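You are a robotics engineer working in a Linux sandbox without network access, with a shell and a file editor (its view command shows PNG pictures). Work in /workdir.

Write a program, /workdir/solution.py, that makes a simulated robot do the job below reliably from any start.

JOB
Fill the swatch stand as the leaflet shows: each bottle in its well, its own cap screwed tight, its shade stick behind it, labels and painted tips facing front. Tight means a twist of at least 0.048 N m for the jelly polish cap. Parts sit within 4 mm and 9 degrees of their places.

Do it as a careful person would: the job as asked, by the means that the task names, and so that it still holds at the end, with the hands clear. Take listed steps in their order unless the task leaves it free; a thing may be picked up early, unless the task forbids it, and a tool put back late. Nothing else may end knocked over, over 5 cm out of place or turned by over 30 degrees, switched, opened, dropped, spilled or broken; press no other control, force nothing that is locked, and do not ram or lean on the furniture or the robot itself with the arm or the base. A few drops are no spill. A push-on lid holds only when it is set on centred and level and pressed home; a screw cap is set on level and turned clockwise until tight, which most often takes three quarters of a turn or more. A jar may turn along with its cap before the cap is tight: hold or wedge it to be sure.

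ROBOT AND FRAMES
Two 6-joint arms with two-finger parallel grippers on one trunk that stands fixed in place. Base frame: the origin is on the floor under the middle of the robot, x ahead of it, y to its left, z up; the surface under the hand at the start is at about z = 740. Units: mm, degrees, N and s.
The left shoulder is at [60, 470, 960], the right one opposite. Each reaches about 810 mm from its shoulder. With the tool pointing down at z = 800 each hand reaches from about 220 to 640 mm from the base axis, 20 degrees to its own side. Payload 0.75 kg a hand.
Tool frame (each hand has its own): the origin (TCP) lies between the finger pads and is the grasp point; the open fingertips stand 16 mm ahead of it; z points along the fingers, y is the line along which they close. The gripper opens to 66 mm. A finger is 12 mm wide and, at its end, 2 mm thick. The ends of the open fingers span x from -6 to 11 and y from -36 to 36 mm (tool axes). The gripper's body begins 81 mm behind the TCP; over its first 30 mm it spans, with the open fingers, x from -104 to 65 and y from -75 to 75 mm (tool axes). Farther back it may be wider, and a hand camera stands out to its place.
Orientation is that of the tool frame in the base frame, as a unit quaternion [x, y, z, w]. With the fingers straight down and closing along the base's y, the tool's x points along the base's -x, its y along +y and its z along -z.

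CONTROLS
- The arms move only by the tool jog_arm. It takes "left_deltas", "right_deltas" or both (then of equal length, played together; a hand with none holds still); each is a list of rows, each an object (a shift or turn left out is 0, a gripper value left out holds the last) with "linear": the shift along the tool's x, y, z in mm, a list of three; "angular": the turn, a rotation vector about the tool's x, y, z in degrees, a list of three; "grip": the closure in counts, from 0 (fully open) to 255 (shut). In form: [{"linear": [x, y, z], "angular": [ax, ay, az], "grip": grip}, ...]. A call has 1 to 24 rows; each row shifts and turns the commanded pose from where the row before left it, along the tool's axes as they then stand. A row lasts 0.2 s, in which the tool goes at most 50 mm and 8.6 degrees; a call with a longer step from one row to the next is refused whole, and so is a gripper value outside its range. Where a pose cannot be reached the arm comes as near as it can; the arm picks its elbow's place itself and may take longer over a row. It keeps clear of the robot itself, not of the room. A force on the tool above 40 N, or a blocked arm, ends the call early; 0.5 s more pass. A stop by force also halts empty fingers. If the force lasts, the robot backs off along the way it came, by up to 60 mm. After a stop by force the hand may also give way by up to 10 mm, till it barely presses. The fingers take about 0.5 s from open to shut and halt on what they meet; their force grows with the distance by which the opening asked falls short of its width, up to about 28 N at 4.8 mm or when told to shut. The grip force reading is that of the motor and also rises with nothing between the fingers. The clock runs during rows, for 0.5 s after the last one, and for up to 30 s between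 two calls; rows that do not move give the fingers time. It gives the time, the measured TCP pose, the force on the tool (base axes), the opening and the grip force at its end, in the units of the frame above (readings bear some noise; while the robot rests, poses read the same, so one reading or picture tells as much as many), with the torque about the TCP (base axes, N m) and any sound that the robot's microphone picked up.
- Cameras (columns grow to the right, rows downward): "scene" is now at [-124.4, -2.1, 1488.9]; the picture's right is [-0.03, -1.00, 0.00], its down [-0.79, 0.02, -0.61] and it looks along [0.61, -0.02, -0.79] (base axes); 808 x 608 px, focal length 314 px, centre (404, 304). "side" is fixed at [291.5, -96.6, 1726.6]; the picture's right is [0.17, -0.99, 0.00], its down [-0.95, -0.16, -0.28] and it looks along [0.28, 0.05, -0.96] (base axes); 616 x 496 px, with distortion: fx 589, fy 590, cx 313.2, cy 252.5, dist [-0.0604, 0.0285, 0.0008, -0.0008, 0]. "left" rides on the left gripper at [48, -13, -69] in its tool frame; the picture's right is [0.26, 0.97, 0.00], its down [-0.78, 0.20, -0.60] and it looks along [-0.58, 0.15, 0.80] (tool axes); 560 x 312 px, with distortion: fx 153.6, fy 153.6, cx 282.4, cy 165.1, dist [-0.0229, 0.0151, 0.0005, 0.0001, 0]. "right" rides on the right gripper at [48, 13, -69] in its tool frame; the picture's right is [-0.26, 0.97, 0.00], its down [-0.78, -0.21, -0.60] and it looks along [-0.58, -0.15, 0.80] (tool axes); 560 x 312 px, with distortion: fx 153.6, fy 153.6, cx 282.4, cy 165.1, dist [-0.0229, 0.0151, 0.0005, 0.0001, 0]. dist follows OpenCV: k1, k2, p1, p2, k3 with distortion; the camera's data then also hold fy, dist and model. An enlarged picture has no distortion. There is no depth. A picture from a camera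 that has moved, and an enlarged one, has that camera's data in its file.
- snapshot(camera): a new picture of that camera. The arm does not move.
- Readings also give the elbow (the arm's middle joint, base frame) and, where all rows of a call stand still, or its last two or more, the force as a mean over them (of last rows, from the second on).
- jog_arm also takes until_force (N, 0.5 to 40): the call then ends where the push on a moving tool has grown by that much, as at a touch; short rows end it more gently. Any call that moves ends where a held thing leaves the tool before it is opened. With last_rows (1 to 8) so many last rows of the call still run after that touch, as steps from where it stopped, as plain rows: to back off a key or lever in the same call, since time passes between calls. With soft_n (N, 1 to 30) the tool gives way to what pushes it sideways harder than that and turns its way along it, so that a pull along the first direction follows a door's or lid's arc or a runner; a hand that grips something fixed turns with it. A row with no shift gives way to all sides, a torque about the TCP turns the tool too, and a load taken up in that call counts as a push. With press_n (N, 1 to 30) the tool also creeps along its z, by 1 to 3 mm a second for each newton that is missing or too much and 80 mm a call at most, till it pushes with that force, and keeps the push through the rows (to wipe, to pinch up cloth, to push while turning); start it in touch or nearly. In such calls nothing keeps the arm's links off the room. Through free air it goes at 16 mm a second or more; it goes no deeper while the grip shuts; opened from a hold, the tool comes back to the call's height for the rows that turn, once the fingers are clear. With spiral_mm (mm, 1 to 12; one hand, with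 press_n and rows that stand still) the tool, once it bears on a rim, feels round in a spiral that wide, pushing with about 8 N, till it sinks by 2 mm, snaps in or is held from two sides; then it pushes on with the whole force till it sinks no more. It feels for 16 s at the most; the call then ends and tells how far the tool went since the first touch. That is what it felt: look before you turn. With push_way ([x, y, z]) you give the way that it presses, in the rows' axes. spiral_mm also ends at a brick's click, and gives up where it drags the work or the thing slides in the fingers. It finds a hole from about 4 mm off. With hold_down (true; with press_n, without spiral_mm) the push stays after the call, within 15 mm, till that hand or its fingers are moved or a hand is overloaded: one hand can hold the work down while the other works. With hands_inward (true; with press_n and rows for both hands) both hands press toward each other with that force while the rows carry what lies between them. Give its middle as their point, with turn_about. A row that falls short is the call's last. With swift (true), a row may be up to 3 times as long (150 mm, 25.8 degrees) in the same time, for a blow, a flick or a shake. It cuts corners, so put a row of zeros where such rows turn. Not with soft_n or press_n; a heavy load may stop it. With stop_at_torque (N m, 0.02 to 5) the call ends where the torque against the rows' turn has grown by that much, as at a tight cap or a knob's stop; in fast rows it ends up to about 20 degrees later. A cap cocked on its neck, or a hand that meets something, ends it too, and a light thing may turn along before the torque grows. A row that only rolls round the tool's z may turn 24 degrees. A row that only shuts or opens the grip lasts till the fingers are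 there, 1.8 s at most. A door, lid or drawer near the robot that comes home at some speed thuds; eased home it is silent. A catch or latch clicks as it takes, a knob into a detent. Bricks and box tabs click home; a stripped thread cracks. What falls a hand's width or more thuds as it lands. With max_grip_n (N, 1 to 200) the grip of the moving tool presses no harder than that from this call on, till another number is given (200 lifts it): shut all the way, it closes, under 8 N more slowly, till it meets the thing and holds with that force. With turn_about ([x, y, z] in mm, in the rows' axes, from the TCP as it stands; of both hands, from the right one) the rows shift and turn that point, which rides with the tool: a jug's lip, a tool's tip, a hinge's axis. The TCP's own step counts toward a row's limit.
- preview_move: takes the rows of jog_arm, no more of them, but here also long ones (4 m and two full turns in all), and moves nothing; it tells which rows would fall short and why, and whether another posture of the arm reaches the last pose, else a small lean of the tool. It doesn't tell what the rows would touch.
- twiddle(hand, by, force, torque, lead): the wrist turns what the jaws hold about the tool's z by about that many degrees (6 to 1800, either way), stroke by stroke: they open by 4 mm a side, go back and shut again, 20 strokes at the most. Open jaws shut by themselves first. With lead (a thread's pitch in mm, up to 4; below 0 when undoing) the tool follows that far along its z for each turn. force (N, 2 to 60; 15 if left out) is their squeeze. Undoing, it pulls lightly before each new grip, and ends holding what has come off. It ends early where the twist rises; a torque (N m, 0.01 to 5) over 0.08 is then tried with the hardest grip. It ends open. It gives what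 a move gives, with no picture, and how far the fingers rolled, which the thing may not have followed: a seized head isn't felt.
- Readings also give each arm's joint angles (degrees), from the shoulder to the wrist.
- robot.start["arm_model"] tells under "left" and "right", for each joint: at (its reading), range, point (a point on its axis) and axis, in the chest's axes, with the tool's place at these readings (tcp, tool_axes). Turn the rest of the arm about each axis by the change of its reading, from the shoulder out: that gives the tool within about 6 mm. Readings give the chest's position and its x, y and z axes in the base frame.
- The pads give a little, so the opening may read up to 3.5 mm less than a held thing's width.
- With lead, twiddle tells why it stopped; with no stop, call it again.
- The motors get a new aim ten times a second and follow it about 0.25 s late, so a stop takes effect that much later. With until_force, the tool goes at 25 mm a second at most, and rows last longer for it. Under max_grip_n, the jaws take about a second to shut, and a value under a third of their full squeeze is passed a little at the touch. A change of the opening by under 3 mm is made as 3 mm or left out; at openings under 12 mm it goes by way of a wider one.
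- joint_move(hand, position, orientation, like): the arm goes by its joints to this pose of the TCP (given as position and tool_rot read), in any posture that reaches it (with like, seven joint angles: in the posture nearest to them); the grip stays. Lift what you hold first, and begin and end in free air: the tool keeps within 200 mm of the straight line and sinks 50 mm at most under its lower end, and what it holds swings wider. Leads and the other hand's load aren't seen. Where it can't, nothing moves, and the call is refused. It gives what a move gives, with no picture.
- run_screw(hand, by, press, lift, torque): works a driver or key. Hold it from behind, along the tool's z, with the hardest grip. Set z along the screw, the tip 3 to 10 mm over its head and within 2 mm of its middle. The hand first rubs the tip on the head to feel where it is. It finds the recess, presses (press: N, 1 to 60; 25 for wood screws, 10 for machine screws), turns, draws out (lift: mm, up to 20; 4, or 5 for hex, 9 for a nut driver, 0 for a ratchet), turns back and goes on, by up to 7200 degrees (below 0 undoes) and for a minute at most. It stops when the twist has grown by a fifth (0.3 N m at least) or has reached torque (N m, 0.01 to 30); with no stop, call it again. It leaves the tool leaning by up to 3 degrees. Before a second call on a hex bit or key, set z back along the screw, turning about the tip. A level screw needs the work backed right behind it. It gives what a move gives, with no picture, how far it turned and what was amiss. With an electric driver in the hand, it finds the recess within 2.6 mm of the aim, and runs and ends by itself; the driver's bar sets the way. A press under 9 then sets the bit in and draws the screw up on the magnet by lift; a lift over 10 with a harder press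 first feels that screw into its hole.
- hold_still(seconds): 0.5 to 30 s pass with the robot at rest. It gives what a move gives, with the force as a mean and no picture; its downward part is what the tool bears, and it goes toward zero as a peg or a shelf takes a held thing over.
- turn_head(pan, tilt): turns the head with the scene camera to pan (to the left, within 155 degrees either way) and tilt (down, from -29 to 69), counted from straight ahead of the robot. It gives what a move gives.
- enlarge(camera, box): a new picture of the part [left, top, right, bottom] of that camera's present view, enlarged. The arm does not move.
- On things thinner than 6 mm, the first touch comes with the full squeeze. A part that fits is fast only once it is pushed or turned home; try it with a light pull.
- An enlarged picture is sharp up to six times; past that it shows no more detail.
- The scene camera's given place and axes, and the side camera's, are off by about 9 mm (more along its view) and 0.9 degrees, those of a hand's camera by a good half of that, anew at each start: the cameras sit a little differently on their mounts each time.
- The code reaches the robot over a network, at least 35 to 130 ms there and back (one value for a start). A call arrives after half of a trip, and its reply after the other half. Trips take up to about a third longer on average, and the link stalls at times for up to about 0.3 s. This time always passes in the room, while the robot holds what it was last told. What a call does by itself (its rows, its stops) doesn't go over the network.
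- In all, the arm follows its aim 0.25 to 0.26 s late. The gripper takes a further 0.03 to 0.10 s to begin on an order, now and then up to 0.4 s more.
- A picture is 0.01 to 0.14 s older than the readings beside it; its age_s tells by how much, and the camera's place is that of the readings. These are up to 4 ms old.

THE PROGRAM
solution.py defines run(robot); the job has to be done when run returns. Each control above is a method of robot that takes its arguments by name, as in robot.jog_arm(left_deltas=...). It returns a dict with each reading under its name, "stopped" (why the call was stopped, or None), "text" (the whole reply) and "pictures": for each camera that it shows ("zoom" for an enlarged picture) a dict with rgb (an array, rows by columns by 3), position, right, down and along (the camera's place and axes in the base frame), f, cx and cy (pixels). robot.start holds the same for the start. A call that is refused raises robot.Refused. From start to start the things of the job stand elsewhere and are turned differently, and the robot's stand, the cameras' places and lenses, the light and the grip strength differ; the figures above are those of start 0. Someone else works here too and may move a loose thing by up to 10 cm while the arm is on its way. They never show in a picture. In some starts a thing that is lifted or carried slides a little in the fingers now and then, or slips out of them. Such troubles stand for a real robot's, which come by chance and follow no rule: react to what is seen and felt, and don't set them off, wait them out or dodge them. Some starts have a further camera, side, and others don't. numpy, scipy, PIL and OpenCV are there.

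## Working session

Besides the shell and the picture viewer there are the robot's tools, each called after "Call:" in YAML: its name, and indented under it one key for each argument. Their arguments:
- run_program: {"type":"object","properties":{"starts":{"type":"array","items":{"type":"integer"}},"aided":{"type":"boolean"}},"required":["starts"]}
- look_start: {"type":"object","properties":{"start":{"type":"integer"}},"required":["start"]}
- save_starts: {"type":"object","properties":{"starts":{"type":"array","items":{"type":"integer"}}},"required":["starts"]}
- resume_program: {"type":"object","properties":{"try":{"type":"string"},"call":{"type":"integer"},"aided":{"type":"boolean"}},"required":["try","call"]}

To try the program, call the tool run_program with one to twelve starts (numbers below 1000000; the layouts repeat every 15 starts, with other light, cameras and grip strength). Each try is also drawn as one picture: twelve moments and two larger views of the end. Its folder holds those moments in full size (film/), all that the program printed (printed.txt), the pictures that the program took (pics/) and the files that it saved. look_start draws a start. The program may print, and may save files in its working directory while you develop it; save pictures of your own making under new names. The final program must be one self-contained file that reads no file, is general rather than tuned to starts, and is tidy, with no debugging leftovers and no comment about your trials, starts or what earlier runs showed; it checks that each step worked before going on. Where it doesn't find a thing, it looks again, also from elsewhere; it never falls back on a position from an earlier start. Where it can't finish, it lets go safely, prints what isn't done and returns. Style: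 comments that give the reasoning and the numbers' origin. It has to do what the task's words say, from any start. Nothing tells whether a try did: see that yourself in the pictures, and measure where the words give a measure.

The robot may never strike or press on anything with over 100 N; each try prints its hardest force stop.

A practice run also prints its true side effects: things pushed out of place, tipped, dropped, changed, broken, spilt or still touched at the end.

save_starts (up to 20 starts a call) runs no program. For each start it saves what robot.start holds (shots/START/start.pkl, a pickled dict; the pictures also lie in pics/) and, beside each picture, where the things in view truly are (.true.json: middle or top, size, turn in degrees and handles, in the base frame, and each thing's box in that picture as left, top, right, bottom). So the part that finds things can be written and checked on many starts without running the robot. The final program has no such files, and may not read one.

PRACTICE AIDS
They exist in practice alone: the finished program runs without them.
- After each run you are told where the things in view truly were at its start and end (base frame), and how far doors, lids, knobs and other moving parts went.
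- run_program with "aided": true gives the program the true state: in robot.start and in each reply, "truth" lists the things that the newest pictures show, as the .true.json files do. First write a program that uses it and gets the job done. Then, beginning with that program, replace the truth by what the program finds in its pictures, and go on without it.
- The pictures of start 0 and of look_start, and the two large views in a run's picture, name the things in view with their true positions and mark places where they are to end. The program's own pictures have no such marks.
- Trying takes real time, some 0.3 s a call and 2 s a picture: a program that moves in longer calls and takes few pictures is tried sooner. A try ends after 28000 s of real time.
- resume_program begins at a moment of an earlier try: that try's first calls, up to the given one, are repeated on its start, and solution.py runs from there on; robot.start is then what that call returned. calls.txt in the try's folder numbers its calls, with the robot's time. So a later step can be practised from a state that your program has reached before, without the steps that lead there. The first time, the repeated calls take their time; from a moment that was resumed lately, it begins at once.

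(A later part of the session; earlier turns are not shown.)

```bash
cd /workdir; cat src/e_world.py src/f_plan.py
```

```text
# --------------------------------------------------------------------------------------
# What the robot knows of the table, and how it looks at it
# --------------------------------------------------------------------------------------
FLIP = pose(turn(180 * Z))
FOUND, GOOD, SURE = 0.35, 0.65, 0.8     # merits (0 to 1) with which a thing counts as found, and so on
CLOSE = 230         # the focal length at which a hand's camera shows a whole part and the stand
INK = 0.15          # strokes at least this deep are print
CREEP = spread(0.2, 0.15)       # how far a part may move from one look to the next
# Doubts of a part's place in the hand, in the tool's axes: just taken, and after a slide. The pads
# leave it freest to turn about the line along which they close.
TAKEN, SLID = ((1.5, 3, 1.5), (0.8, 1, 0.8)), ((3, 7, 3), (3, 0.7, 3))


class World:
    def __init__(self, robot):
        self.belief = Belief()
        self.arms = [Arm(robot, self.belief, name) for name in ('left', 'right')]
        self.head = Body(self.belief)
        self.eye = Camera(robot, 'scene', self.head, HERE)
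        self.kit = kit = Kit(self.belief)
        bottles = [Bottle(kit, shade) for shade in range(6)]
        self.parts = (bottles + [Cap(kit, shade, bottles[shade]) for shade in range(6)]
                      + [Stick(kit, shade) for shade in range(6)])
        self.clutter = []

    def obstacles(self, *without):
        """(solid, pose) of the blocks and of the parts that are not in a hand."""
        bodies = self.kit.blocks + [part for part in self.parts if part.at_rest]
        return [shape for body in bodies if body not in without for shape in body.shapes]

    def fences(self):
        """(solid, pose) of what else the hands have to keep off."""
        return [(solid, HERE) for solid in self.clutter + [LEAFLET]] + [(PLATFORM, self.arms[0].base.pose)]

    def screens(self, view, *without):
        """(solid, pose) of all that may be in a view's way."""
        screens = self.obstacles(*without)
        for arm in self.arms:
            screens += finger_shapes(arm.tool, arm.hand.opening, FINGER_ENDS, FINGER_ROOTS)
            if arm.camera is not view.camera:
                screens += [(solid, arm.tool) for solid in PALM]
            if arm.load and arm.load not in without:
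                screens += arm.load.shapes
        return screens

    # ---- learning from a view
    def fit(self, view, body):
        """Lay a body's outline onto a view's edges, and correct the belief by that. Gives the
        share of the outline that was found."""
        belief, frame, eye = self.belief, body.pose, view.pose
        before, pivot = belief.save(), apply(frame, body.middle)
        rates = body.rates(pivot) - view.camera.rates(pivot)
        doubt = rates @ belief.doubt @ rates.T + spread(0.002, 0.005)
        gain = belief.doubt @ rates.T @ np.linalg.inv(doubt)

        def take_in(twist):
            for _ in range(2):      # the second time for what is not linear
                seen = eye @ inverse(view.pose) @ body.pose
                belief.correct(gain @ twist_between(seen, motion(twist, pivot) @ frame, body.middle))

        def marks_at(twist):
            take_in(twist)
            screens = self.screens(view, *[body] * (body in self.parts))
            marks = moved(eye @ inverse(view.pose), body.marks(view, screens))
            belief.restore(before)
            return marks

        twist, doubt_after, share = align(view, marks_at, pivot, doubt)
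        take_in(twist)
        belief.doubt -= gain @ (doubt - doubt_after) @ gain.T
        return share

    def choose(self, trials, least=FOUND):
        """Go through trials, each of which changes the belief and yields a merit, till one is sure.
        The best one's belief is kept and its merit given; none below least counts."""
        before = self.belief.save()
        best, kept = 0.0, before
        for merit in trials:
            if merit > max(best, least):
                best, kept = merit, self.belief.save()
            self.belief.restore(before)
            if best >= SURE:
                break
        self.belief.restore(kept)
        return best

    def locate(self, view):
        """Learn from the blocks' outlines where the camera is and where they are. The block that
        shows most goes first. If that fits poorly, the mat does, with the camera in more doubt,
        and a block that then fits far better elsewhere has been shoved."""
        def block_trials(block, doubtful):
            yield self.fit(view, block)
            if doubtful and block is not mat and counts[block] >= 60:
                block.loosen(sliding(1.5, 5))
                share = self.fit(view, block)
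                yield 0.7 * share * (share > SURE)

        def trials(blocks):
            for doubtful, weight in ((False, 1), (True, 0.9)):
                for block in blocks:
                    block.loosen(sliding(0.02, 0.1) * (block is not mat))
                shares = {block: self.choose(block_trials(block, doubtful), 0.45) for block in blocks}
                merit = weight * np.average(list(shares.values()), weights=[counts[block] for block in blocks])
                outcomes[merit] = shares
                yield merit
                view.camera.bearer.loosen(spread(0.8, 5))
                blocks.sort(key=lambda block: block is not mat or counts[mat] < 60)

        mat, screens = self.kit.mat, self.screens(view)
        counts = {block: count for block in self.kit.loose if (count := len(block.marks(view, screens))) >= 15}
        outcomes = {0: dict.fromkeys(counts, 0)}
        view.shares = outcomes[self.choose(trials(sorted(counts, key=counts.get, reverse=True)), 0.1) if counts else 0]
        return view

    def hand_view(self, arm, part=None):
        """Look with a hand's camera, at a part and what is below it if one is given."""
        if not part:
            return self.locate(arm.camera.look())
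        corners = np.vstack([apply(frame, solid.corners) for solid, frame in part.shapes])
        distance = np.linalg.norm(corners[0] - arm.camera.pose[:3, 3])
        return self.locate(arm.camera.look(max(CLOSE, 1.4 * distance), np.vstack([corners + 8 * Z, corners - 20 * Z])))

    # ---- the kit
    def find_kit(self):
        """Find the kit anywhere on the table before the robot, and set the frame by it. Tells
        whether it was found."""
        def trials():
            self.head.move_to(self.belief, shift((-550, 0, TABLE_Z - 740)) @ told)      # the table is at about 740
            marks = visible_marks(view, [block.solids[0] for block in self.kit.loose], HERE, [])
            self.head.move_to(self.belief, inverse(sweep(view, marks, 0 * Z, 210)) @ self.head.pose)
            self.head.loosen(spread(0.7, 8))        # the camera's told pose is off by about that
            self.head.loosen(sliding(1, 4), 0 * Z)
            for block in self.kit.loose[1:]:
                block.loosen(sliding(0.3, 1))
            self.locate(view)
            yield min(view.shares.get(block, 0) for block in self.kit.loose[:2])

        view = self.eye.look(600)
        told = camera_pose(view.picture)
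        if not self.choose(trials(), 0.5):
            return False
        kit = told @ inverse(view.pose)
        for arm in self.arms:
            arm.base.move_to(self.belief, inverse(pose(turn(yaw_of(kit) * Z), kit[:3, 3])))     # the kit is level
            arm.base.loosen(spread((0.2, 0.2, 1), 15), 0 * Z)
        bare = view.project(grid(range(-200, -110, 10), range(-200, 200, 10), [TABLE_Z]))[0]
        self.eye.grey = np.median(view.sample(bare), 0)
        return True

    def find_blocks(self, view):
        """See that the blocks are where they were, and search round any that is not."""
        def trials(block):
            marks = visible_marks(view, block.solids + block.patches, block.pose, [])
            block.move_to(block.bearer, sweep(view, marks, apply(block.pose, block.middle), 110) @ block.pose)
            block.loosen(sliding(1.5, 3))
            yield self.fit(view, block)

        for block, share in self.locate(view).shares.items():
            if share < 0.5:
                self.choose(trials(block), GOOD)

    def find_clutter(self, view):
        """Fence in the big coloured things beside the kit. On the side that faces the camera,
        which is the kit's side, their outline in the picture is their outline on the table."""
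        ground = view.on_level(view.pixels, TABLE_Z)
        beside = (abs(ground[..., 1]) > 312) | (ground[..., 0] < MAT_FRONT - 2)
        near = (abs(ground[..., 1]) < 560) & (ground[..., 0] > -260) & (ground[..., 0] < 150)
        coloured = ((view.colours[1] != 0) & beside & near).astype(np.uint8)
        coloured = cv2.morphologyEx(coloured, cv2.MORPH_OPEN, np.ones((17, 17)))    # 27 mm: no part
        count, labels = cv2.connectedComponents(coloured)
        self.clutter = []
        for label in range(1, count):
            outline = cv2.convexHull(ground[labels == label][:, :2].astype(np.float32))
            outline = cv2.approxPolyDP(outline, 2, True)[:, 0]
            self.clutter.append(Solid([(x, y, z) for x, y in outline for z in (TABLE_Z, 60)], spacing=6))

    def calibrate_camera(self, arm):
        """Find the camera's true place on the hand from the fingers' outlines at three openings,
        and the table's colour. The hand must be over the bare table."""
        def trials():
            arm.camera.loosen(spread(1.0, (4, 4, 8), arm.camera.pose[:3, :3]))
            shares = []
            for width in (66, 40, 20):
                arm.open_to(width)
                view = arm.camera.look(340, apply(arm.tool, [5 * Z]))
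                shares.append(self.fit(view, arm.hand))
                if width == 66:
                    grey = np.percentile(view.picture['rgb'].reshape(-1, 3), 75, axis=0)
            arm.camera.grey = grey
            arm.camera.scale_doubt(0)
            yield min(shares)

        return self.choose(trials(), GOOD)

    # ---- judging a part's pose
    def ink(self, part, view, frame):
        """How deep the strokes are where a part's number should be (0 to 1); None if out of sight."""
        points, eye = apply(frame, part.printed[0]), view.pose[:3, 3]
        if (unit(eye - points[0]) @ frame[:3, :3] @ part.printed[1] < 0.3 or not view.shows(points).all()
                or hidden(eye, points, self.screens(view, part)).mean() > 0.3):
            return None
        values = view.sample(view.project(points)[0]).mean(1)
        picture = values.reshape(len(np.unique(part.printed[0][:, 1])), -1)
        paper = cv2.morphologyEx(picture, cv2.MORPH_CLOSE, np.ones((7, 7)))
        return float(np.percentile(1 - picture / np.maximum(paper, 1), 85))

    def read_label(self, part, view):
        """A bottle has the same outline from behind: turn its pose round if the label says so."""
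        if isinstance(part, Bottle) and not part.is_at(part.goal):
            front, back = self.ink(part, view, part.pose), self.ink(part, view, part.pose @ FLIP)
            if front is not None and front < INK or back is not None and back > INK:
                part.lay(part.pose @ FLIP, 0.3)

    def paint(self, part, view, strict=False):
        """Where a view has a part's colour. The navy stand has the hue of Ice, but less chroma."""
        chroma, shades = view.colours
        mask = shades == part.shade
        if strict and part.shade == 2:
            mask &= (chroma > 24) | ~view.cover(self.kit.stand.shapes)
        return mask.astype(np.float32)

    def rims(self, part, view, frame, screens):
        """Pixels 1.3 mm inside and outside of the outline of a part's painted solids."""
        marks = visible_marks(view, part.solids[-2:], frame, screens, True)
        pixels, normals = view.normals(marks)
        offsets = normals * 1.3 * view.focal / view.project(marks[:, :1])[1]
        return pixels - offsets, pixels + offsets

    def likeness(self, part, view, mask, frame):
        """How far (0 to 1) a view has a part's colour and number where a pose has them."""
        inside = self.rims(part, view, frame, self.screens(view, part))[0]
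        if len(inside) < 20 or not view.shows(apply(frame, part.painted), 20):
            return 0.0
        painted = view.sample(inside, view.cover([(solid, frame) for solid in part.stickers]).astype(np.float32)) < 0.1
        likeness = view.sample(inside, mask) @ painted / max(painted.sum(), 15)
        if isinstance(part, Stick) or (isinstance(part, Cap) and not part.shade):
            inks = [ink for turned in (HERE, FLIP) if (ink := self.ink(part, view, frame @ turned)) is not None]
            likeness *= 0.4 if inks and max(inks) < INK else 1
        return likeness

    def merit(self, part, view, mask):
        """Fit a part at rest to a view, and tell how sure it then is that it's there."""
        share = self.fit(view, part)
        self.read_label(part, view)
        if not any(map(part.is_at, part.seat_poses)) and gap(part.shapes, self.obstacles(part), 0) < -3:
            return 0.0
        # Grey is everywhere, so for a white part the outline counts twice.
        return share ** (1 if part.shade else 2) * self.likeness(part, view, mask, part.pose)

    # ---- searching for parts
    def unlike_surroundings(self, part, view, scale):
        """How far (0 to 1) each pixel stands out from the bare table, mat or block that it is on."""
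        grey, result = view.image.mean(2), np.zeros(view.image.shape[:2], np.float32)
        taken = view.cover(self.screens(view, part, *self.kit.blocks) + [(solid, HERE) for solid in self.clutter])
        taken |= view.on_level(view.pixels, TABLE_Z)[..., 0] > LEAFLET.corners[:, 0].min()
        for block in self.kit.blocks[::-1]:
            region = view.cover(block.shapes) | (block is self.kit.table)
            bare = cv2.erode((region & ~taken).astype(np.float32), np.ones((int(5 * scale),) * 2))
            usual, share = (cv2.blur(image, (int(70 * scale),) * 2) for image in (grey * bare, bare))
            usual /= share + 1e-6
            # On a dark top white is lighter; on a light one its shaded side is darker.
            result += bare * (np.where(usual > 110, abs(grey - usual), grey - usual) / 20).clip(0, 1)
            taken |= region
        return result

    def guesses(self, part, view, mask, rests):
        """The likeliest poses of a part in these rests, under the blobs of its colour that no other
        part explains."""
        scale = view.focal / np.linalg.norm(view.pose[:3, 3] - view.on_level(view.size / 2, MAT_Z))
        mask = mask * ~view.cover([shape for other in self.parts for shape in other.shapes
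                                   if other is not part and other.shade == part.shade])
        if not part.shade:
            mask = mask * self.unlike_surroundings(part, view, scale)
        blobs = cv2.GaussianBlur(mask, (0, 0), 5 * scale) - cv2.blur(mask, (int(60 * scale),) * 2)
        peaks = np.argwhere((blobs > 0.15) & (blobs == cv2.dilate(blobs, np.ones((int(14 * scale),) * 2))))
        nudges = grid(range(-8, 9, 2), range(-8, 9, 2), [0])[:, None, :2] * scale
        fences, guesses = self.clutter + [LEAFLET], []
        for pixel, rest, block in product(peaks[np.argsort(-blobs[tuple(peaks.T)])][:10, ::-1],
                                          rests, self.kit.blocks[:4]):
            height = apply(part.resting(rest, part.painted, Z, block.top), part.painted)[2]
            over = view.on_level(pixel, height)
            if self.kit.block_under(over) is not block or min(fence.distance(over) for fence in fences) < -5:
                continue
            tried = []
            for yaw in range(0, 180 if rest[2, 2] > 0.9 else 360, 15):
                frame = part.resting(turn(yaw * Z) @ rest, part.painted, over, block.top)
                inside, outside = self.rims(part, view, frame, [])
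                if len(inside) >= 25:
                    fits = (view.sample(inside + nudges, mask) - view.sample(outside + nudges, mask)).mean(1)
                    nudge = view.on_level(pixel + nudges[fits.argmax(), 0], height) - over
                    tried.append((fits.max(), shift(nudge) @ frame))
            guesses += sorted(tried, key=lambda guess: -guess[0])[:3]
        return [frame for fit, frame in sorted(guesses, key=lambda guess: -guess[0])[:12] if fit > 0.15]

    def track(self, part, view):
        """Trials of a part at rest where it last was."""
        mask = self.paint(part, view)
        part.loosen(CREEP)
        yield self.merit(part, view, mask)
        part.lay(part.pose, 1.6)
        yield 0.9 * self.merit(part, view, mask)

    def search(self, part, views, rests):
        """Trials of a part where it last was and in its free seats or, given rests, anywhere."""
        for view in views:
            mask = self.paint(part, view, True)
            if rests:
                guesses = self.guesses(part, view, mask, rests)
            else:
                if part.bearer and view.shows(apply(part.pose, part.painted), 20):
                    yield from self.track(part, view)
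                guesses = [seat for seat in part.seat_poses if not any(other.is_at(seat) for other in self.parts)]
            for guess in guesses:
                if self.likeness(part, view, mask, guess) > FOUND:
                    part.lay(guess)
                    yield self.merit(part, view, mask)

    def find(self, parts, views):
        """Find parts in views, trying the likelier things first. White comes last, since it is
        told from its surroundings only once the rest is known. A part that was seen from near by
        to be in its place needs less to be believed there."""
        merits = {}
        for part in sorted(parts, key=lambda part: not part.shade):
            placed = part.is_at(part.goal)
            merits[part] = self.choose(self.search(part, views, None), FOUND / (2 if placed else 1))
            if not merits[part]:
                part.move_to(None)
            elif placed and part.is_at(part.goal):
                merits[part] += 1
        for rests in (slice(1), slice(1), slice(1, None)):      # twice, since parts hide each other
            for part in [part for part, merit in merits.items() if merit < GOOD]:
                least = max(1.25 * merits[part], FOUND)
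                merits[part] = self.choose(self.search(part, views, part.rests[rests]), least) or merits[part]
        return merits

    def survey(self):
        """Find the blocks and all loose parts with the head's camera; the arms must be parked.
        What is not on the mat or near it is looked for all round it."""
        view = self.eye.look(600)
        self.find_blocks(view)
        self.find_clutter(view)
        views, wanted = [], [part for part in self.parts if part.at_rest or not part.bearer]
        for places in (grid([20], (220, 0, -240), [0]), grid((-170, 20), (420, 150, -150, -420), [0])):
            views += [self.locate(self.eye.look(1600, [place])) for place in places]
            self.find(wanted, views)
            wanted = [part for part in wanted if not part.bearer]
            if not wanted:
                break

    # ---- following a part from near by
    def watch(self, part, arm, anew=False):
        """Look at a part at rest with a hand's camera, and correct its place. Looked at anew, it
        may turn out to lie otherwise or elsewhere."""
        view = self.hand_view(arm, part)
        if not (self.find([part], [view])[part] if anew else self.choose(self.track(part, view), FOUND / 2)):
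            raise Trouble(f'{part.name} is not where it was thought to be')
        return view

    def watch_load(self, arm, across=False):
        """Look at what a hand holds, and correct its place in the hand. Earlier looks count on,
        since they may have shown what is now hidden, unless a slide fits clearly better.

        The hand's own camera lies in the plane in which a part swings between the fingers, and
        hardly sees that swing. The parked hand's camera sees it from across the table.
        """
        def trials():
            slid = spread(*SLID, arm.tool[:3, :3])
            for doubt, weight in ((CREEP, 1), (slid, 0.9), (9 * slid, 0.82)):
                part.loosen(doubt, apply(arm.tool, PINCH))
                yield weight * np.mean([self.fit(view, part) for view in views])

        part = arm.load
        views = [self.hand_view(arm, part)]
        if across:
            before, view = self.belief.save(), self.hand_view(self.arms[arm is self.arms[0]], part)
            if view.shares.get(self.kit.stand) and len(part.marks(view, self.screens(view, part))) >= 25:
                views.insert(0, view)
            else:
                self.belief.restore(before)
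        if not self.choose(trials()):
            raise Trouble(f'{part.name} does not show in the {arm.name} hand')
        return views[-1]


# --------------------------------------------------------------------------------------
# Planning: which arm takes a part, how, and where it is handed on
# --------------------------------------------------------------------------------------
SLACK = 13          # how much wider than a part the fingers open
LEG = 4             # the cost of one more carry
HAND_CORNERS = np.vstack([apply(frame, solid.corners) for solid, frame in hand_shapes(HERE, 30)])


def penalty(value, good, least):
    """A cost that grows as a value falls from good to least. Up to 3 below that it is a last resort."""
    lack = np.maximum(least - value, 0)
    return np.where(lack > 3, np.inf, 3 * (np.maximum(good - value, 0) / (good - least)) ** 2 + 4 * lack)


def strain(arm, tools):
    """The cost of tool poses for an arm. The straighter its elbow, the less evenly it moves."""
    return penalty(arm.reserve(tools), 16, 0) + penalty(arm.joints_for(tools)[..., 2], 70, 17) * 1.5


def next_step(world, part):
    """The first step of the cheapest way to bring a part to its goal: the arm, the part's pose,
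    the grasp, and whether that pose is the goal.

    Neither arm reaches all wells, and a turned part can't go in as it is taken, so a way may lead
    over stages. A step costs the more the nearer the arm comes to its joints' limits and the hand
    to other things; the latter is slow to work out, so that is done only along the way that
    looks best.
    """
    arms, mat = world.arms, world.kit.mat.pose
    holder = next((arm for arm in arms if arm.load is part), None)
    places = [(part.goal, 0)] + [(mat @ place, cost) for place, cost in part.stages(arms[0].base.pose[1, 3])]
    grasps = list(part.grasps)
    if holder:
        grasps.append(Grasp(inverse(part.place), holder.hand.opening, np.inf, part.final_grip))
    else:
        places.append((part.pose, np.inf))
    frames = np.array([place for place, _ in places])[:, None] @ np.array(part.spins)
    tools = frames[:, :, None] @ np.array([grasp.tool for grasp in grasps])
    place_costs = np.array([cost for _, cost in places])
    grasp_costs = np.array([grasp.cost + 1.5 * sum(grasp is failed for failed in part.failed_grasps) for grasp in grasps])
    costs = np.array([strain(arm, tools) for arm in arms])          # arm, place, spin, grasp
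    costs[:, (tools[..., 2, :3] @ HAND_CORNERS.T).min(-1) + tools[..., 2, 3] < TABLE_Z - 3] = np.inf
    costs[:, 0, :, [not grasp.final for grasp in grasps]] = np.inf
    others, checked = world.obstacles(part) + world.fences(), {}

    def crowding(place, spin, grasp):
        room = gap(hand_shapes(tools[place, spin, grasp], grasps[grasp].width + SLACK), others)
        if place and place_costs[place] < np.inf:       # a stage has to be free of all but table and mat
            room = min(room, gap([(solid, frames[place, spin]) for solid in part.solids], others[2:]) - 3)
        return penalty(room, 10, 0)

    while True:
        least, values = costs.min(2), np.r_[0, np.full(len(places) - 1, np.inf)]
        for _ in range(3):
            setting = least + (values + place_costs)[:, None]
            taking = least + (setting.min(1) + grasp_costs + LEG)[:, None]
            values[1:] = taking.min((0, 2))[1:]
        steps, place = [], len(places) - 1
        while place and len(steps) < 8:
            if holder and not steps:
                arm, grasp = arms.index(holder), len(grasps) - 1
            else:
                arm, grasp = np.unravel_index(taking[:, place].argmin(), taking[:, place].shape)
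                steps.append((arm, place, grasp))
            place = setting[arm, :, grasp].argmin()
            steps.append((arm, place, grasp))
            if setting[arm, place, grasp] == np.inf or least[steps[0]] == np.inf:
                raise Trouble(f'there is no way to bring {part.name} to its place')
        steps = [(arm, (place, costs[arm, place, :, grasp].argmin(), grasp)) for arm, place, grasp in steps]
        fresh = {step for _, step in steps} - checked.keys()
        if not fresh:
            arm, (place, spin, grasp) = steps[0]
            return arms[arm], frames[place, spin], grasps[grasp], place == 0
        for step in fresh:
            checked[step] = crowding(*step)
            costs[(slice(None), *step)] += checked[step]
```

```bash
cd /workdir; cat src/d_arm.py src/c_vision.py
```

```text
# --------------------------------------------------------------------------------------
# The arm
# --------------------------------------------------------------------------------------
UPPER_ARM, ELBOW_BEND = math.hypot(60, 300), math.atan2(60, 300)
FOREARM, HAND = 300.0, 199.8        # link lengths, as in robot.start['arm_model']
# Joint ranges, a little inside of the told ones. The elbow stays off 11, where the arm is
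# stretched, and the wrist's bend off zero, where its two rolls flip. A degree counts the more
# the farther it moves the hand.
LOWEST = np.array([-171, -100, 18, -171, 14, -171])
HIGHEST = np.array([171, 69, 174, 171, 120, 171])
WEIGHTS = np.array([2.5, 2.5, 0.7, 1, 1, 1])


class Trouble(Exception):
    """A step did not work out."""


def shoulder_of(side):
    return np.array([60, side * 470, 960])


def chain(side, joints):
    """Tool pose in the base frame, and a point and the axis of each joint."""
    steps = ((-side * Z, shoulder_of(side)), (Y, (0, 0, 0)), (Y, (60, 0, 300)),
             (-side * Z, (0, 0, FOREARM)), (Y, (0, 0, 0)), (-side * Z, (0, 0, 0)))
    frame, points, axes = np.eye(4), [], []
    for (axis, offset), angle in zip(steps, joints):
        frame = frame @ pose(turn(axis * angle), offset)
        points.append(frame[:3, 3])
        axes.append(frame[:3, :3] @ axis)
    return frame @ shift(HAND * Z), np.array(points), np.array(axes)


def joints_of(side, tool):
    """The joint angles for tool poses in the base frame; out of reach, the arm is stretched."""
    x, y, z = np.moveaxis(tool[..., :3, 3] - HAND * tool[..., :3, 2] - shoulder_of(side), -1, 0)
    span = np.sqrt(x * x + y * y + z * z).clip(50, UPPER_ARM + FOREARM - 0.01)
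    waist = np.arctan2(y, x)
    upper = np.arctan2(np.hypot(x, y), z) - np.arccos((UPPER_ARM ** 2 + span ** 2 - FOREARM ** 2) / (2 * UPPER_ARM * span))
    fore = upper + np.arccos((span ** 2 - UPPER_ARM ** 2 - FOREARM ** 2) / (2 * UPPER_ARM * FOREARM))
    # The tool's x and z axes as seen from the forearm give the wrist's three angles.
    ahead, aside, up = np.moveaxis(tool[..., :3, :3], (-2, -1), (0, 1))
    ahead, aside = np.cos(waist) * ahead + np.sin(waist) * aside, np.cos(waist) * aside - np.sin(waist) * ahead
    across, along = np.cos(fore) * ahead - np.sin(fore) * up, np.sin(fore) * ahead + np.cos(fore) * up
    return np.stack([-side * waist, upper - ELBOW_BEND, fore - upper + ELBOW_BEND,
                     -side * np.arctan2(aside[2], across[2]), np.arccos(along[2].clip(-1, 1)),
                     -side * np.arctan2(along[1], -along[0])], -1) / RAD


def eased(count):
    """Shares of a way that start and stop gently."""
    shares = np.arange(1, count + 1) / count
    return shares ** 2 * (3 - 2 * shares)


def glide(start, end, count):
    return [start + share * (end - start) for share in eased(count)]


class Hand(Body):
    """Its place on the wrist is what the joints' biases leave unexplained. That changes with the
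    posture, so it fades as the arm moves on."""
    DOUBT = spread(0.25, 0.9)
    middle, opening = PINCH, 66

    def marks(self, view, screens):
        marks = np.concatenate([visible_marks(view, [solid], frame, [])
                                for solid, frame in finger_shapes(self.pose, self.opening, FINGER_ENDS)])
        return marks[apply(inverse(self.pose), marks[:, 0])[:, 2] > -19]

    def fade(self, kept):
        self.place = between(HERE, self.place, kept)
        self.scale_doubt(kept)
        self.loosen((1 - kept ** 2) * self.DOUBT)
        self.belief.refresh()


class Arm(Body):
    """One arm. As a body it is the wrist, and its place is the bias of each joint's reading.

    A joint comes to rest off its command: by a sag, and by its friction against the way in which
    it last went (both measured in free air). The commands are sent ahead by these.
    """
    SAG = np.array([0, 1.03, 0.26, 0, 0.16, 0])
    FRICTION = np.array([0.14, 0.93, 0.34, 0.16, 0.26, 0.18])
    WEIGHT = np.array([0, 0.52, 0, 0, 0, 0])                    # more of both, times the shoulder's sine
    SMALLEST = np.array([0.03, 0.03, 0.06, 0.2, 0.1, 0.3])      # steps of about 0.3 mm at the fingers
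    SMOOTH = np.array([0.45, 1.2, 1.5, 1.5, 1.5, 0.1])          # over shorter ways they move in jerks

    def __init__(self, robot, belief, name):
        self.robot, self.name, self.side = robot, name, 1 if name == 'left' else -1
        self.joints, self.ways, self.surplus = np.zeros((3, 6))
        super().__init__(Body(belief), np.zeros(6))
        self.base, self.hand = self.bearer, Hand(self)
        belief.doubt[self.span, self.span] = np.diag(np.array([0.3, 1, 1.2, 3, 2, 2.5]) ** 2)
        self.read(robot.start)
        self.hand.fade(0)
        self.aim = None                         # the commanded pose, in the base frame
        self.camera = Camera(robot, name, self.hand, inverse(self.reading) @ camera_pose(robot.start['pictures'][name]))
        # Parked, the hand is out of the way, and its camera looks along the stand from the side.
        self.parked = joints_of(self.side, hand_pose((450, self.side * 380, 1060), -self.side * 78, 47))

    def refresh(self):
        tool, self.points, self.axes = chain(self.side, self.joints + self.place)
        self.pose = self.bearer.pose @ tool

    def correct(self, change):
        self.place = self.place + change

    def own_rates(self, pivot):
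        points, axes = apply(self.base.pose, self.points), self.axes @ self.base.pose[:3, :3].T
        return np.c_[axes, np.cross(axes, pivot - points) * RAD].T

    def read(self, reply):
        self.reading = pose(Rotation.from_quat(reply[self.name + '_tool_rot']).as_matrix(),
                            reply[self.name + '_position'])
        # The joints read to 0.1 degrees, which is a millimetre at the hand; the position refines them.
        joints = np.delete(reply[self.name + '_joint angles'], 2)
        tool, points, axes = chain(self.side, joints)
        rates = np.cross(axes, tool[:3, 3] - points).T * RAD
        self.joints = joints + np.linalg.pinv(rates) @ (self.reading - tool)[:3, 3]
        self.hand.opening = reply[self.name + '_gripper_width']
        self.torque = np.array(reply[self.name + '_wrist_torque'])
        self.belief.refresh()

    @property
    def tool(self):
        return self.hand.pose

    @property
    def load(self):
        return next((body for body in self.belief.bodies if body.bearer is self.hand and body.solids), None)

    def tool_at(self, joints):
        return self.base.pose @ chain(self.side, joints + self.place)[0] @ self.hand.place

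    def joints_for(self, tool):
        return joints_of(self.side, inverse(self.base.pose) @ tool @ inverse(self.hand.place)) - self.place

    def reserve(self, tool):
        """How far all joints stay within their ranges at tool poses."""
        joints = self.joints_for(tool)
        return (WEIGHTS * np.minimum(joints - LOWEST, HIGHEST - joints)).min(-1)

    # ---- moving
    def wake(self):
        """Go to the parked pose by joint_move, since only then the commanded pose is known."""
        self.aim = chain(self.side, self.parked)[0]
        self.read(self.robot.joint_move(hand=self.name, position=self.aim[:3, 3].tolist(),
                                        orientation=Rotation.from_matrix(self.aim[:3, :3]).as_quat().tolist(),
                                        like=np.insert(self.parked, 2, 0).tolist()))
        self.hand.fade(0)

    def rows_to(self, aim):
        """Rows that take the command to aim, within a row's limits of 50 mm and 8.6 degrees. They
        are rounded as the robot rounds them, or the command would drift off unnoticed."""
        twist, rows = twist_between(self.aim, aim), []
        count = math.ceil(max(np.linalg.norm(twist[:3]) / 8, np.linalg.norm(twist[3:]) / 48, 1e-6))
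        for k in range(count):
            step = inverse(self.aim) @ between(self.aim, aim, 1 / (count - k))
            linear, angular = step[:3, 3].round(1), turn_of(step).round(2)
            self.aim = self.aim @ pose(turn(angular), linear)
            rows.append({'linear': linear.tolist(), 'angular': angular.tolist()})
        return rows

    def jog(self, rows, **options):
        for first in range(0, len(rows), 24):
            before = self.joints
            reply = self.robot.jog_arm(**{self.name + '_deltas': rows[first:first + 24]}, **options)
            self.read(reply)
            way = np.linalg.norm(self.joints - before) / 60
            self.hand.fade(math.exp(-0.03 - way - way ** 2))
            if reply['stopped']:
                self.aim, self.surplus = self.reading, np.zeros(6)
                raise Trouble(f'the {self.name} arm was {reply["stopped"]}')

    def command_for(self, joints):
        weight = self.WEIGHT * math.sin(joints[1] * RAD)
        return joints - self.SAG - 2 * weight + self.ways * (self.FRICTION + weight) + self.surplus

    def follow(self, path):
        """Go through joint angles, a row for each."""
        rows, passed = [], self.joints
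        for joints in np.clip(path, LOWEST - 2, HIGHEST):
            moving = abs(joints - passed) > self.SMALLEST
            self.ways, passed = np.where(moving, np.sign(joints - passed), self.ways), np.where(moving, joints, passed)
            rows += self.rows_to(chain(self.side, self.command_for(joints))[0])
        self.jog(rows + [{}])

    def swing(self, *stops):
        """Go from one set of joint angles to the next, at up to 150 mm and 35 degrees a second."""
        path, self.surplus = [self.joints], np.zeros(6)
        for joints in stops:
            distance = np.linalg.norm(twist_between(self.tool_at(path[-1]), self.tool_at(joints))[3:])
            path += glide(path[-1], joints, 2 + int(max(distance / 20, abs(joints - path[-1]).max() / 4.5)))
        self.follow(path[1:])

    def straight(self, start, end, stride):
        """The joint angles along a straight way between tool poses, about stride mm apart."""
        twist = twist_between(start, end)
        count = 2 + int(max(np.linalg.norm(twist[3:]) / stride, np.linalg.norm(twist[:3]) / 4))
        return [self.joints_for(between(start, end, share)) for share in eased(count)]

    def line(self, tool, stride=6.0):
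        self.follow(self.straight(self.tool, tool, stride))

    def run_up(self, tool, point, away):
        """Come to a pose from a start that lies away from it, to within a millimetre. For that all
        joints have to run a fair way; so the start is also turned a little about a point of the hand.
        Half of what a joint then misses by is made up for from there on."""
        end, pivot = self.joints_for(tool).clip(LOWEST, HIGHEST), apply(tool, point)
        turns = grid(range(-6, 7, 2), (-3, -1.5, 0, 1.5, 3), [0])[:, :2] @ np.array([Z, tool[:3, 1]])
        starts = np.array([motion(np.r_[turned, away], pivot) @ tool for turned in turns])
        merits = ((abs(self.joints_for(starts) - end) / self.SMOOTH).clip(0, 1).sum(1)
                  - 0.05 * np.linalg.norm(turns, axis=1) + self.reserve(starts).clip(None, 0))
        path = self.straight(self.tool, starts[merits.argmax()], 7)
        self.follow(path + path[-1:] + glide(path[-1], end, 4 + int(np.linalg.norm(away) / 6)))
        self.surplus = (self.surplus + (end - self.joints) / 2).clip(-1, 1)

    def settle(self, tool, point, away, tolerance, tries=3):
        """Run up till a point of the hand is within tolerance of its place, along x, y and z."""
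        for _ in range(tries):
            self.run_up(tool, point, away)
            if np.linalg.norm(twist_between(self.tool, tool, point)[3:] / tolerance) < 1:
                break

    def sink(self, point, depth, rock=0):
        """Lower a point by the shoulder alone; that leaves the other joints where they were set.
        Waist and elbow may meanwhile rock it twice round a circle of rock mm, which frees it from a rim."""
        rates, count = self.own_rates(point)[3:], 12 if rock else 4
        path = np.array(glide(self.joints, self.joints - np.eye(6)[1] * depth / rates[2, 1], count))
        angles = np.arange(1, count)[:, None] * math.pi / 3 + (0, math.pi / 2)
        path[:-1, [0, 2]] += rock * np.sin(angles) / np.linalg.norm(rates[:2, [0, 2]], axis=0)
        self.follow(path)

    def open_to(self, width):
        if abs(width - self.hand.opening) > 2:
            self.jog([{'grip': round(255 * (1 - min(width, 66) / 66))}])

    def shut(self, force):
        self.jog([{'grip': 255}], max_grip_n=force)


# --------------------------------------------------------------------------------------
# Seeing: the outlines of the solids are laid onto the edges in a picture
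# --------------------------------------------------------------------------------------
def camera_pose(picture):
    u, _, v = np.linalg.svd(np.array([picture['right'], picture['down'], picture['along']]).T)
    return pose(u @ v, picture['position'])


class Camera(Body):
    """grey is the colour of the bare table in it, by which its cast and brightness are evened out."""
    TABLE_GREY = 150

    def __init__(self, robot, name, bearer, place):
        super().__init__(bearer, place)
        self.robot, self.name, self.grey = robot, name, self.TABLE_GREY

    def look(self, focal=0, points=None):
        """A view of that focal length round points, or a wider one if it takes that to show them."""
        whole = self.robot.start['pictures'][self.name]
        size = np.array(whole['rgb'].shape[1::-1])
        local = Z[None] if points is None else apply(inverse(self.pose), points)
        pixels = (whole['f'] * local[:, :2] / local[:, 2:].clip(1) + (whole['cx'], whole['cy'])).clip(0, size)
        span = size / np.clip(min(focal / whole['f'], *(size / (np.ptp(pixels, axis=0) + 1))), 1, 6)
        corner = np.clip((pixels.min(0) + pixels.max(0) - span) / 2, 0, size - span)
        corners = [int(value) for value in (*corner, *(corner + span))]
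        return View(self.robot.enlarge(camera=self.name, box=corners)['pictures']['zoom'], self)


class View:
    """An enlarged picture; these have no distortion. It is good for as long as its camera stays."""

    def __init__(self, picture, camera):
        self.picture, self.camera = picture, camera
        self.image = (picture['rgb'] * (camera.TABLE_GREY / camera.grey)).astype(np.float32)
        self.size = np.array(self.image.shape[1::-1])
        self.focal = picture['f']
        self.centre = np.array([picture['cx'], picture['cy']]) - 0.5    # pixel middles
        self.shares = {}        # for each block in view, the share of its outline that was found

    @property
    def pose(self):
        return self.camera.pose

    @property
    def pixels(self):
        return np.dstack(np.meshgrid(*map(np.arange, self.size)))

    @cached_property
    def colours(self):
        """For each pixel its chroma and its shade: 0 for grey and white, -1 for other colours."""
        smooth = cv2.GaussianBlur(self.image, (0, 0), 0.8)
        grey = smooth.mean(2)
        chroma = np.linalg.norm(smooth - grey[..., None], axis=2)
        hues = smooth @ HUES.T.astype(np.float32)
        plain = chroma < np.maximum(0.15 * grey, 11)        # what the cast and the grain make
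        return chroma, np.select([plain, hues.max(2) > 0.9 * chroma], [0, hues.argmax(2)], -1)

    def cover(self, shapes):
        """Which pixels lie within the outlines of (solid, pose) pairs."""
        mask = np.zeros(self.image.shape[:2], np.uint8)
        for solid, frame in shapes:
            corners = self.project(apply(frame, solid.corners))[0].clip(-9999, 9999)
            cv2.fillConvexPoly(mask, cv2.convexHull(corners.round().astype(np.int32)), 1)
        return mask > 0

    def project(self, points):
        """Pixels and depths of points."""
        local = (points - self.pose[:3, 3]) @ self.pose[:3, :3]
        depth = np.maximum(local[..., 2], 1e-3)
        return self.centre + self.focal * local[..., :2] / depth[..., None], depth

    def shows(self, points, border=4):
        pixels, depth = self.project(points)
        return ((pixels > border) & (pixels < self.size - 1 - border)).all(-1) & (depth > 20)

    def on_level(self, pixels, z):
        """The points at height z that these pixels show."""
        flat = (pixels - self.centre) / self.focal
        rays = np.concatenate([flat, np.ones_like(flat[..., :1])], -1) @ self.pose[:3, :3].T
        return self.pose[:3, 3] + rays * (z - self.pose[2, 3]) / rays[..., 2:]

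    def sample(self, pixels, image=None):
        image = self.image if image is None else image
        grid = pixels.reshape(len(pixels), -1, 2).astype(np.float32)
        values = cv2.remap(image, grid, None, cv2.INTER_LINEAR, borderMode=cv2.BORDER_REPLICATE)
        return values.reshape(pixels.shape[:-1] + image.shape[2:])

    def normals(self, marks):
        """Pixels of outline marks, and the outward unit normals there."""
        pixels = self.project(marks[:, 0])[0]
        along = unit(self.project(marks[:, 0] + 0.05 * marks[:, 1])[0] - pixels)
        outward = self.project(marks[:, 0] + 0.05 * marks[:, 2])[0] - pixels
        normals = along[:, ::-1] * (1, -1)
        return pixels, normals * np.sign((normals * outward).sum(1, keepdims=True))

    def edges(self, marks, radius):
        """For each mark the nearest fitting edge within radius pixels: pixel, normal, weight."""
        pixels, normals = self.normals(marks)
        across = np.arange(-radius - 3, radius + 3.1, 0.5)
        lines = pixels[:, None] + across[:, None] * normals[:, None]
        aside = 1.5 * normals[:, None, ::-1] * (1, -1)
        profile = sum(self.sample(lines + k * aside) for k in (-1, 0, 1)) / 3
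        slope = 2 * gaussian_filter1d(profile, 1.6, axis=1, order=1)
        step = marks[:, 3:]
        strength = np.where(step.any(2), (slope * step).sum(2).clip(0), np.linalg.norm(slope, axis=2))
        peaks = (strength >= np.roll(strength, 1, 1)) & (strength > np.roll(strength, -1, 1))
        merit = (np.sqrt(strength) * np.exp(-0.5 * (across / radius) ** 2)
                 * (peaks & (abs(across) <= radius)))
        best, rows = merit.argmax(1).clip(1, len(across) - 2), np.arange(len(marks))
        before, peak, after = (strength[rows, best + k] for k in (-1, 0, 1))
        vertex = (0.5 * (before - after) / np.minimum(before - 2 * peak + after, -1e-6)).clip(-1, 1)
        # The grain makes slopes of about one grey level a pixel; ten are a clear edge.
        weights = ((peak - 1.5) / 10).clip(0, 1) * (merit.max(1) > 0)
        return pixels + (across[best] + vertex / 2)[:, None] * normals, normals, weights

    def evidence(self, marks, points, blur):
        """How well the marks lie on edges (0 to 1), for many sets of their points."""
        pixels, steps = self.project(points)[0], marks[:, 3]
        left, top = low = (pixels.min((0, 1)) - 4 * blur).clip(0, self.size - 8).astype(int)
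        right, bottom = (pixels.max((0, 1)) + 4 * blur).clip(low + 8, self.size).astype(int)
        smooth = cv2.GaussianBlur(self.image[top:bottom, left:right], (0, 0), blur)
        normals, fit = self.normals(marks)[1], np.zeros(points.shape[:2])
        for step in np.unique(steps, axis=0):
            chosen = (steps == step).all(1)
            channel = smooth @ (step if step.any() else unit(LIGHTER)).astype(np.float32)
            across, down = (cv2.Sobel(channel, -1, *order, scale=blur / 8) for order in ((1, 0), (0, 1)))
            slopes = np.dstack([across, down]) / np.sqrt(across ** 2 + down ** 2 + 9)[..., None]
            slope = np.einsum('smk,mk->sm', self.sample(pixels[:, chosen] - low, slopes), normals[chosen])
            fit[:, chosen] = slope.clip(0) ** 2 if step.any() else 0.6 * slope ** 2
        return fit * ((pixels > 0) & (pixels < self.size)).all(-1)


def moved(frame, marks):
    """Outline marks after a motion."""
    result = marks.copy()
    result[:, :3] = marks[:, :3] @ frame[:3, :3].T
    result[:, 0] += frame[:3, 3]
    return result


def hidden(eye, points, screens):
    """Which points are hidden from eye by any of the (solid, pose) pairs."""
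    result = np.zeros(len(points), bool)
    middles = np.array([apply(frame, solid.middle) - eye for solid, frame in screens]).reshape(-1, 3)
    asides = (middles ** 2).sum(1)[:, None] - (middles @ unit(points - eye).T) ** 2
    for (solid, frame), aside in zip(screens, asides):
        near = aside < solid.radius ** 2
        if near.any():
            back = inverse(frame)
            result[near] |= solid.hides(apply(back, eye), apply(back, points[near]))
    return result


def visible_marks(view, solids, frame, screens, alike=False):
    """The outline marks that a view shows of solids at a pose. Between solids that are alike
    in colour there is no edge."""
    eye = apply(inverse(frame), view.pose[:3, 3])
    marks = [solid.outline(eye) for solid in solids]
    if alike:
        marks = [m[~np.any([other.hides(eye, m[:, 0], 9 if (other.step == solid.step).all() else 1)
                            for other in solids], 0)] for solid, m in zip(solids, marks)]
    marks = moved(frame, np.concatenate(marks))
    marks = marks[view.shows(marks[:, 0])]
    return marks[~hidden(view.pose[:3, 3], marks[:, 0], screens)]


def pixel_rates(view, points, normals, pivot):
    """How fast points move along the normals in the picture as a twist about pivot grows."""
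    pixels, depth = view.project(points)
    outward = ((pixels - view.centre) * normals).sum(1)
    rates = np.c_[view.focal * normals, -outward] / depth[:, None] @ view.pose[:3, :3].T
    return np.c_[np.cross(points - pivot, rates) * RAD, rates]


def sweep(view, marks, middle, reach):
    """The level motion that lays marks best on edges, of all within reach mm and 30 degrees."""
    marks = marks[::1 + len(marks) // 250]
    steps = np.linspace(-reach, reach, 71)
    places, best = grid(steps, steps, [0]), (-1, None)
    for yaw in range(-30, 31, 2):
        turned = motion(np.r_[yaw * Z, 0 * Z], middle)
        fits = view.evidence(moved(turned, marks), apply(turned, marks[:, 0]) + places[:, None], 2.5).mean(1)
        if fits.max() > best[0]:
            best = fits.max(), shift(places[fits.argmax()]) @ turned
    return best[1]


def rough_twist(view, marks, pivot, doubt):
    """Find the twist that lays marks on edges by drawing many and breeding from the best."""
    random = np.random.default_rng(0)
    marks = marks[random.permutation(len(marks))[:200]]
    rates = pixel_rates(view, marks[:, 0], view.normals(marks)[1], pivot)
    stiffness, best, scatter = np.linalg.inv(doubt), np.zeros((1, 6)), doubt
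    for stage in range(7):
        width = math.sqrt(np.percentile((rates @ scatter * rates).sum(1), 75))      # in pixels
        if width < 1.5:
            break
        count = int(np.clip(150 * width, 400, 800 if stage else 3000))
        twists = best[random.integers(len(best), size=count)]
        twists[len(best):] += random.multivariate_normal(
            np.zeros(6), scatter / (4 if stage else 1), count - len(best), check_valid='ignore')
        turns = Rotation.from_rotvec(-twists[:, :3] * RAD).as_matrix()
        fits = view.evidence(marks, (marks[:, 0] - pivot) @ turns + pivot + twists[:, None, 3:],
                             np.clip(width / 3, 1, 7))
        merit = min(len(marks), 100) * fits.mean(1) - 0.5 * (twists @ stiffness * twists).sum(1)
        best = twists[np.argsort(-merit)[:30]]
        scatter = np.cov(best.T) + doubt / 2000
    return best[0]


def align(view, marks_at, pivot, doubt):
    """Move a model onto the edges in a view.

    marks_at(twist) gives the model's visible marks after a twist about pivot, whose covariance is
    doubt. Gives the twist, its new covariance and the share of the marks that then lie on edges.
    """
    twist, stiffness = np.zeros(6), np.linalg.inv(doubt)
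    for radius in (None, 5, 3, 2):
        marks = marks_at(twist)
        if len(marks) < 8:
            return np.zeros(6), doubt, 0.0
        if not radius:
            twist = rough_twist(view, marks, pivot, doubt)
            continue
        unmoved = apply(inverse(motion(twist, pivot)), marks[:, 0])
        found, normals, clarity = view.edges(marks, radius)
        # Blur and the model's own faults shift all edges of a neighbourhood alike, outward or
        # inward, by about 0.3 pixels or 0.15 mm.
        bias = np.hypot(0.3, 0.15 * view.focal / view.project(marks[:, 0])[1])
        shared = np.outer(bias, bias) * np.exp(-cdist(unmoved, unmoved, 'sqeuclidean') / 400)
        for _ in range(4):
            points = apply(motion(twist, pivot), unmoved)
            rates = pixel_rates(view, points, normals, pivot + twist[3:])
            misses = ((found - view.project(points)[0]) * normals).sum(1)
            weights = clarity / (1 + (4 * misses / radius) ** 2)        # these shut out false edges
            weighted = np.linalg.solve(shared + np.diag(1 / (weights + 1e-6)), rates).T
            covariance = np.linalg.inv(weighted @ rates + stiffness)
            twist = twist + covariance @ (weighted @ misses - stiffness @ twist)
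    return twist, covariance, float(np.mean((clarity > 0.1) & (abs(misses) < 1.2)))
```

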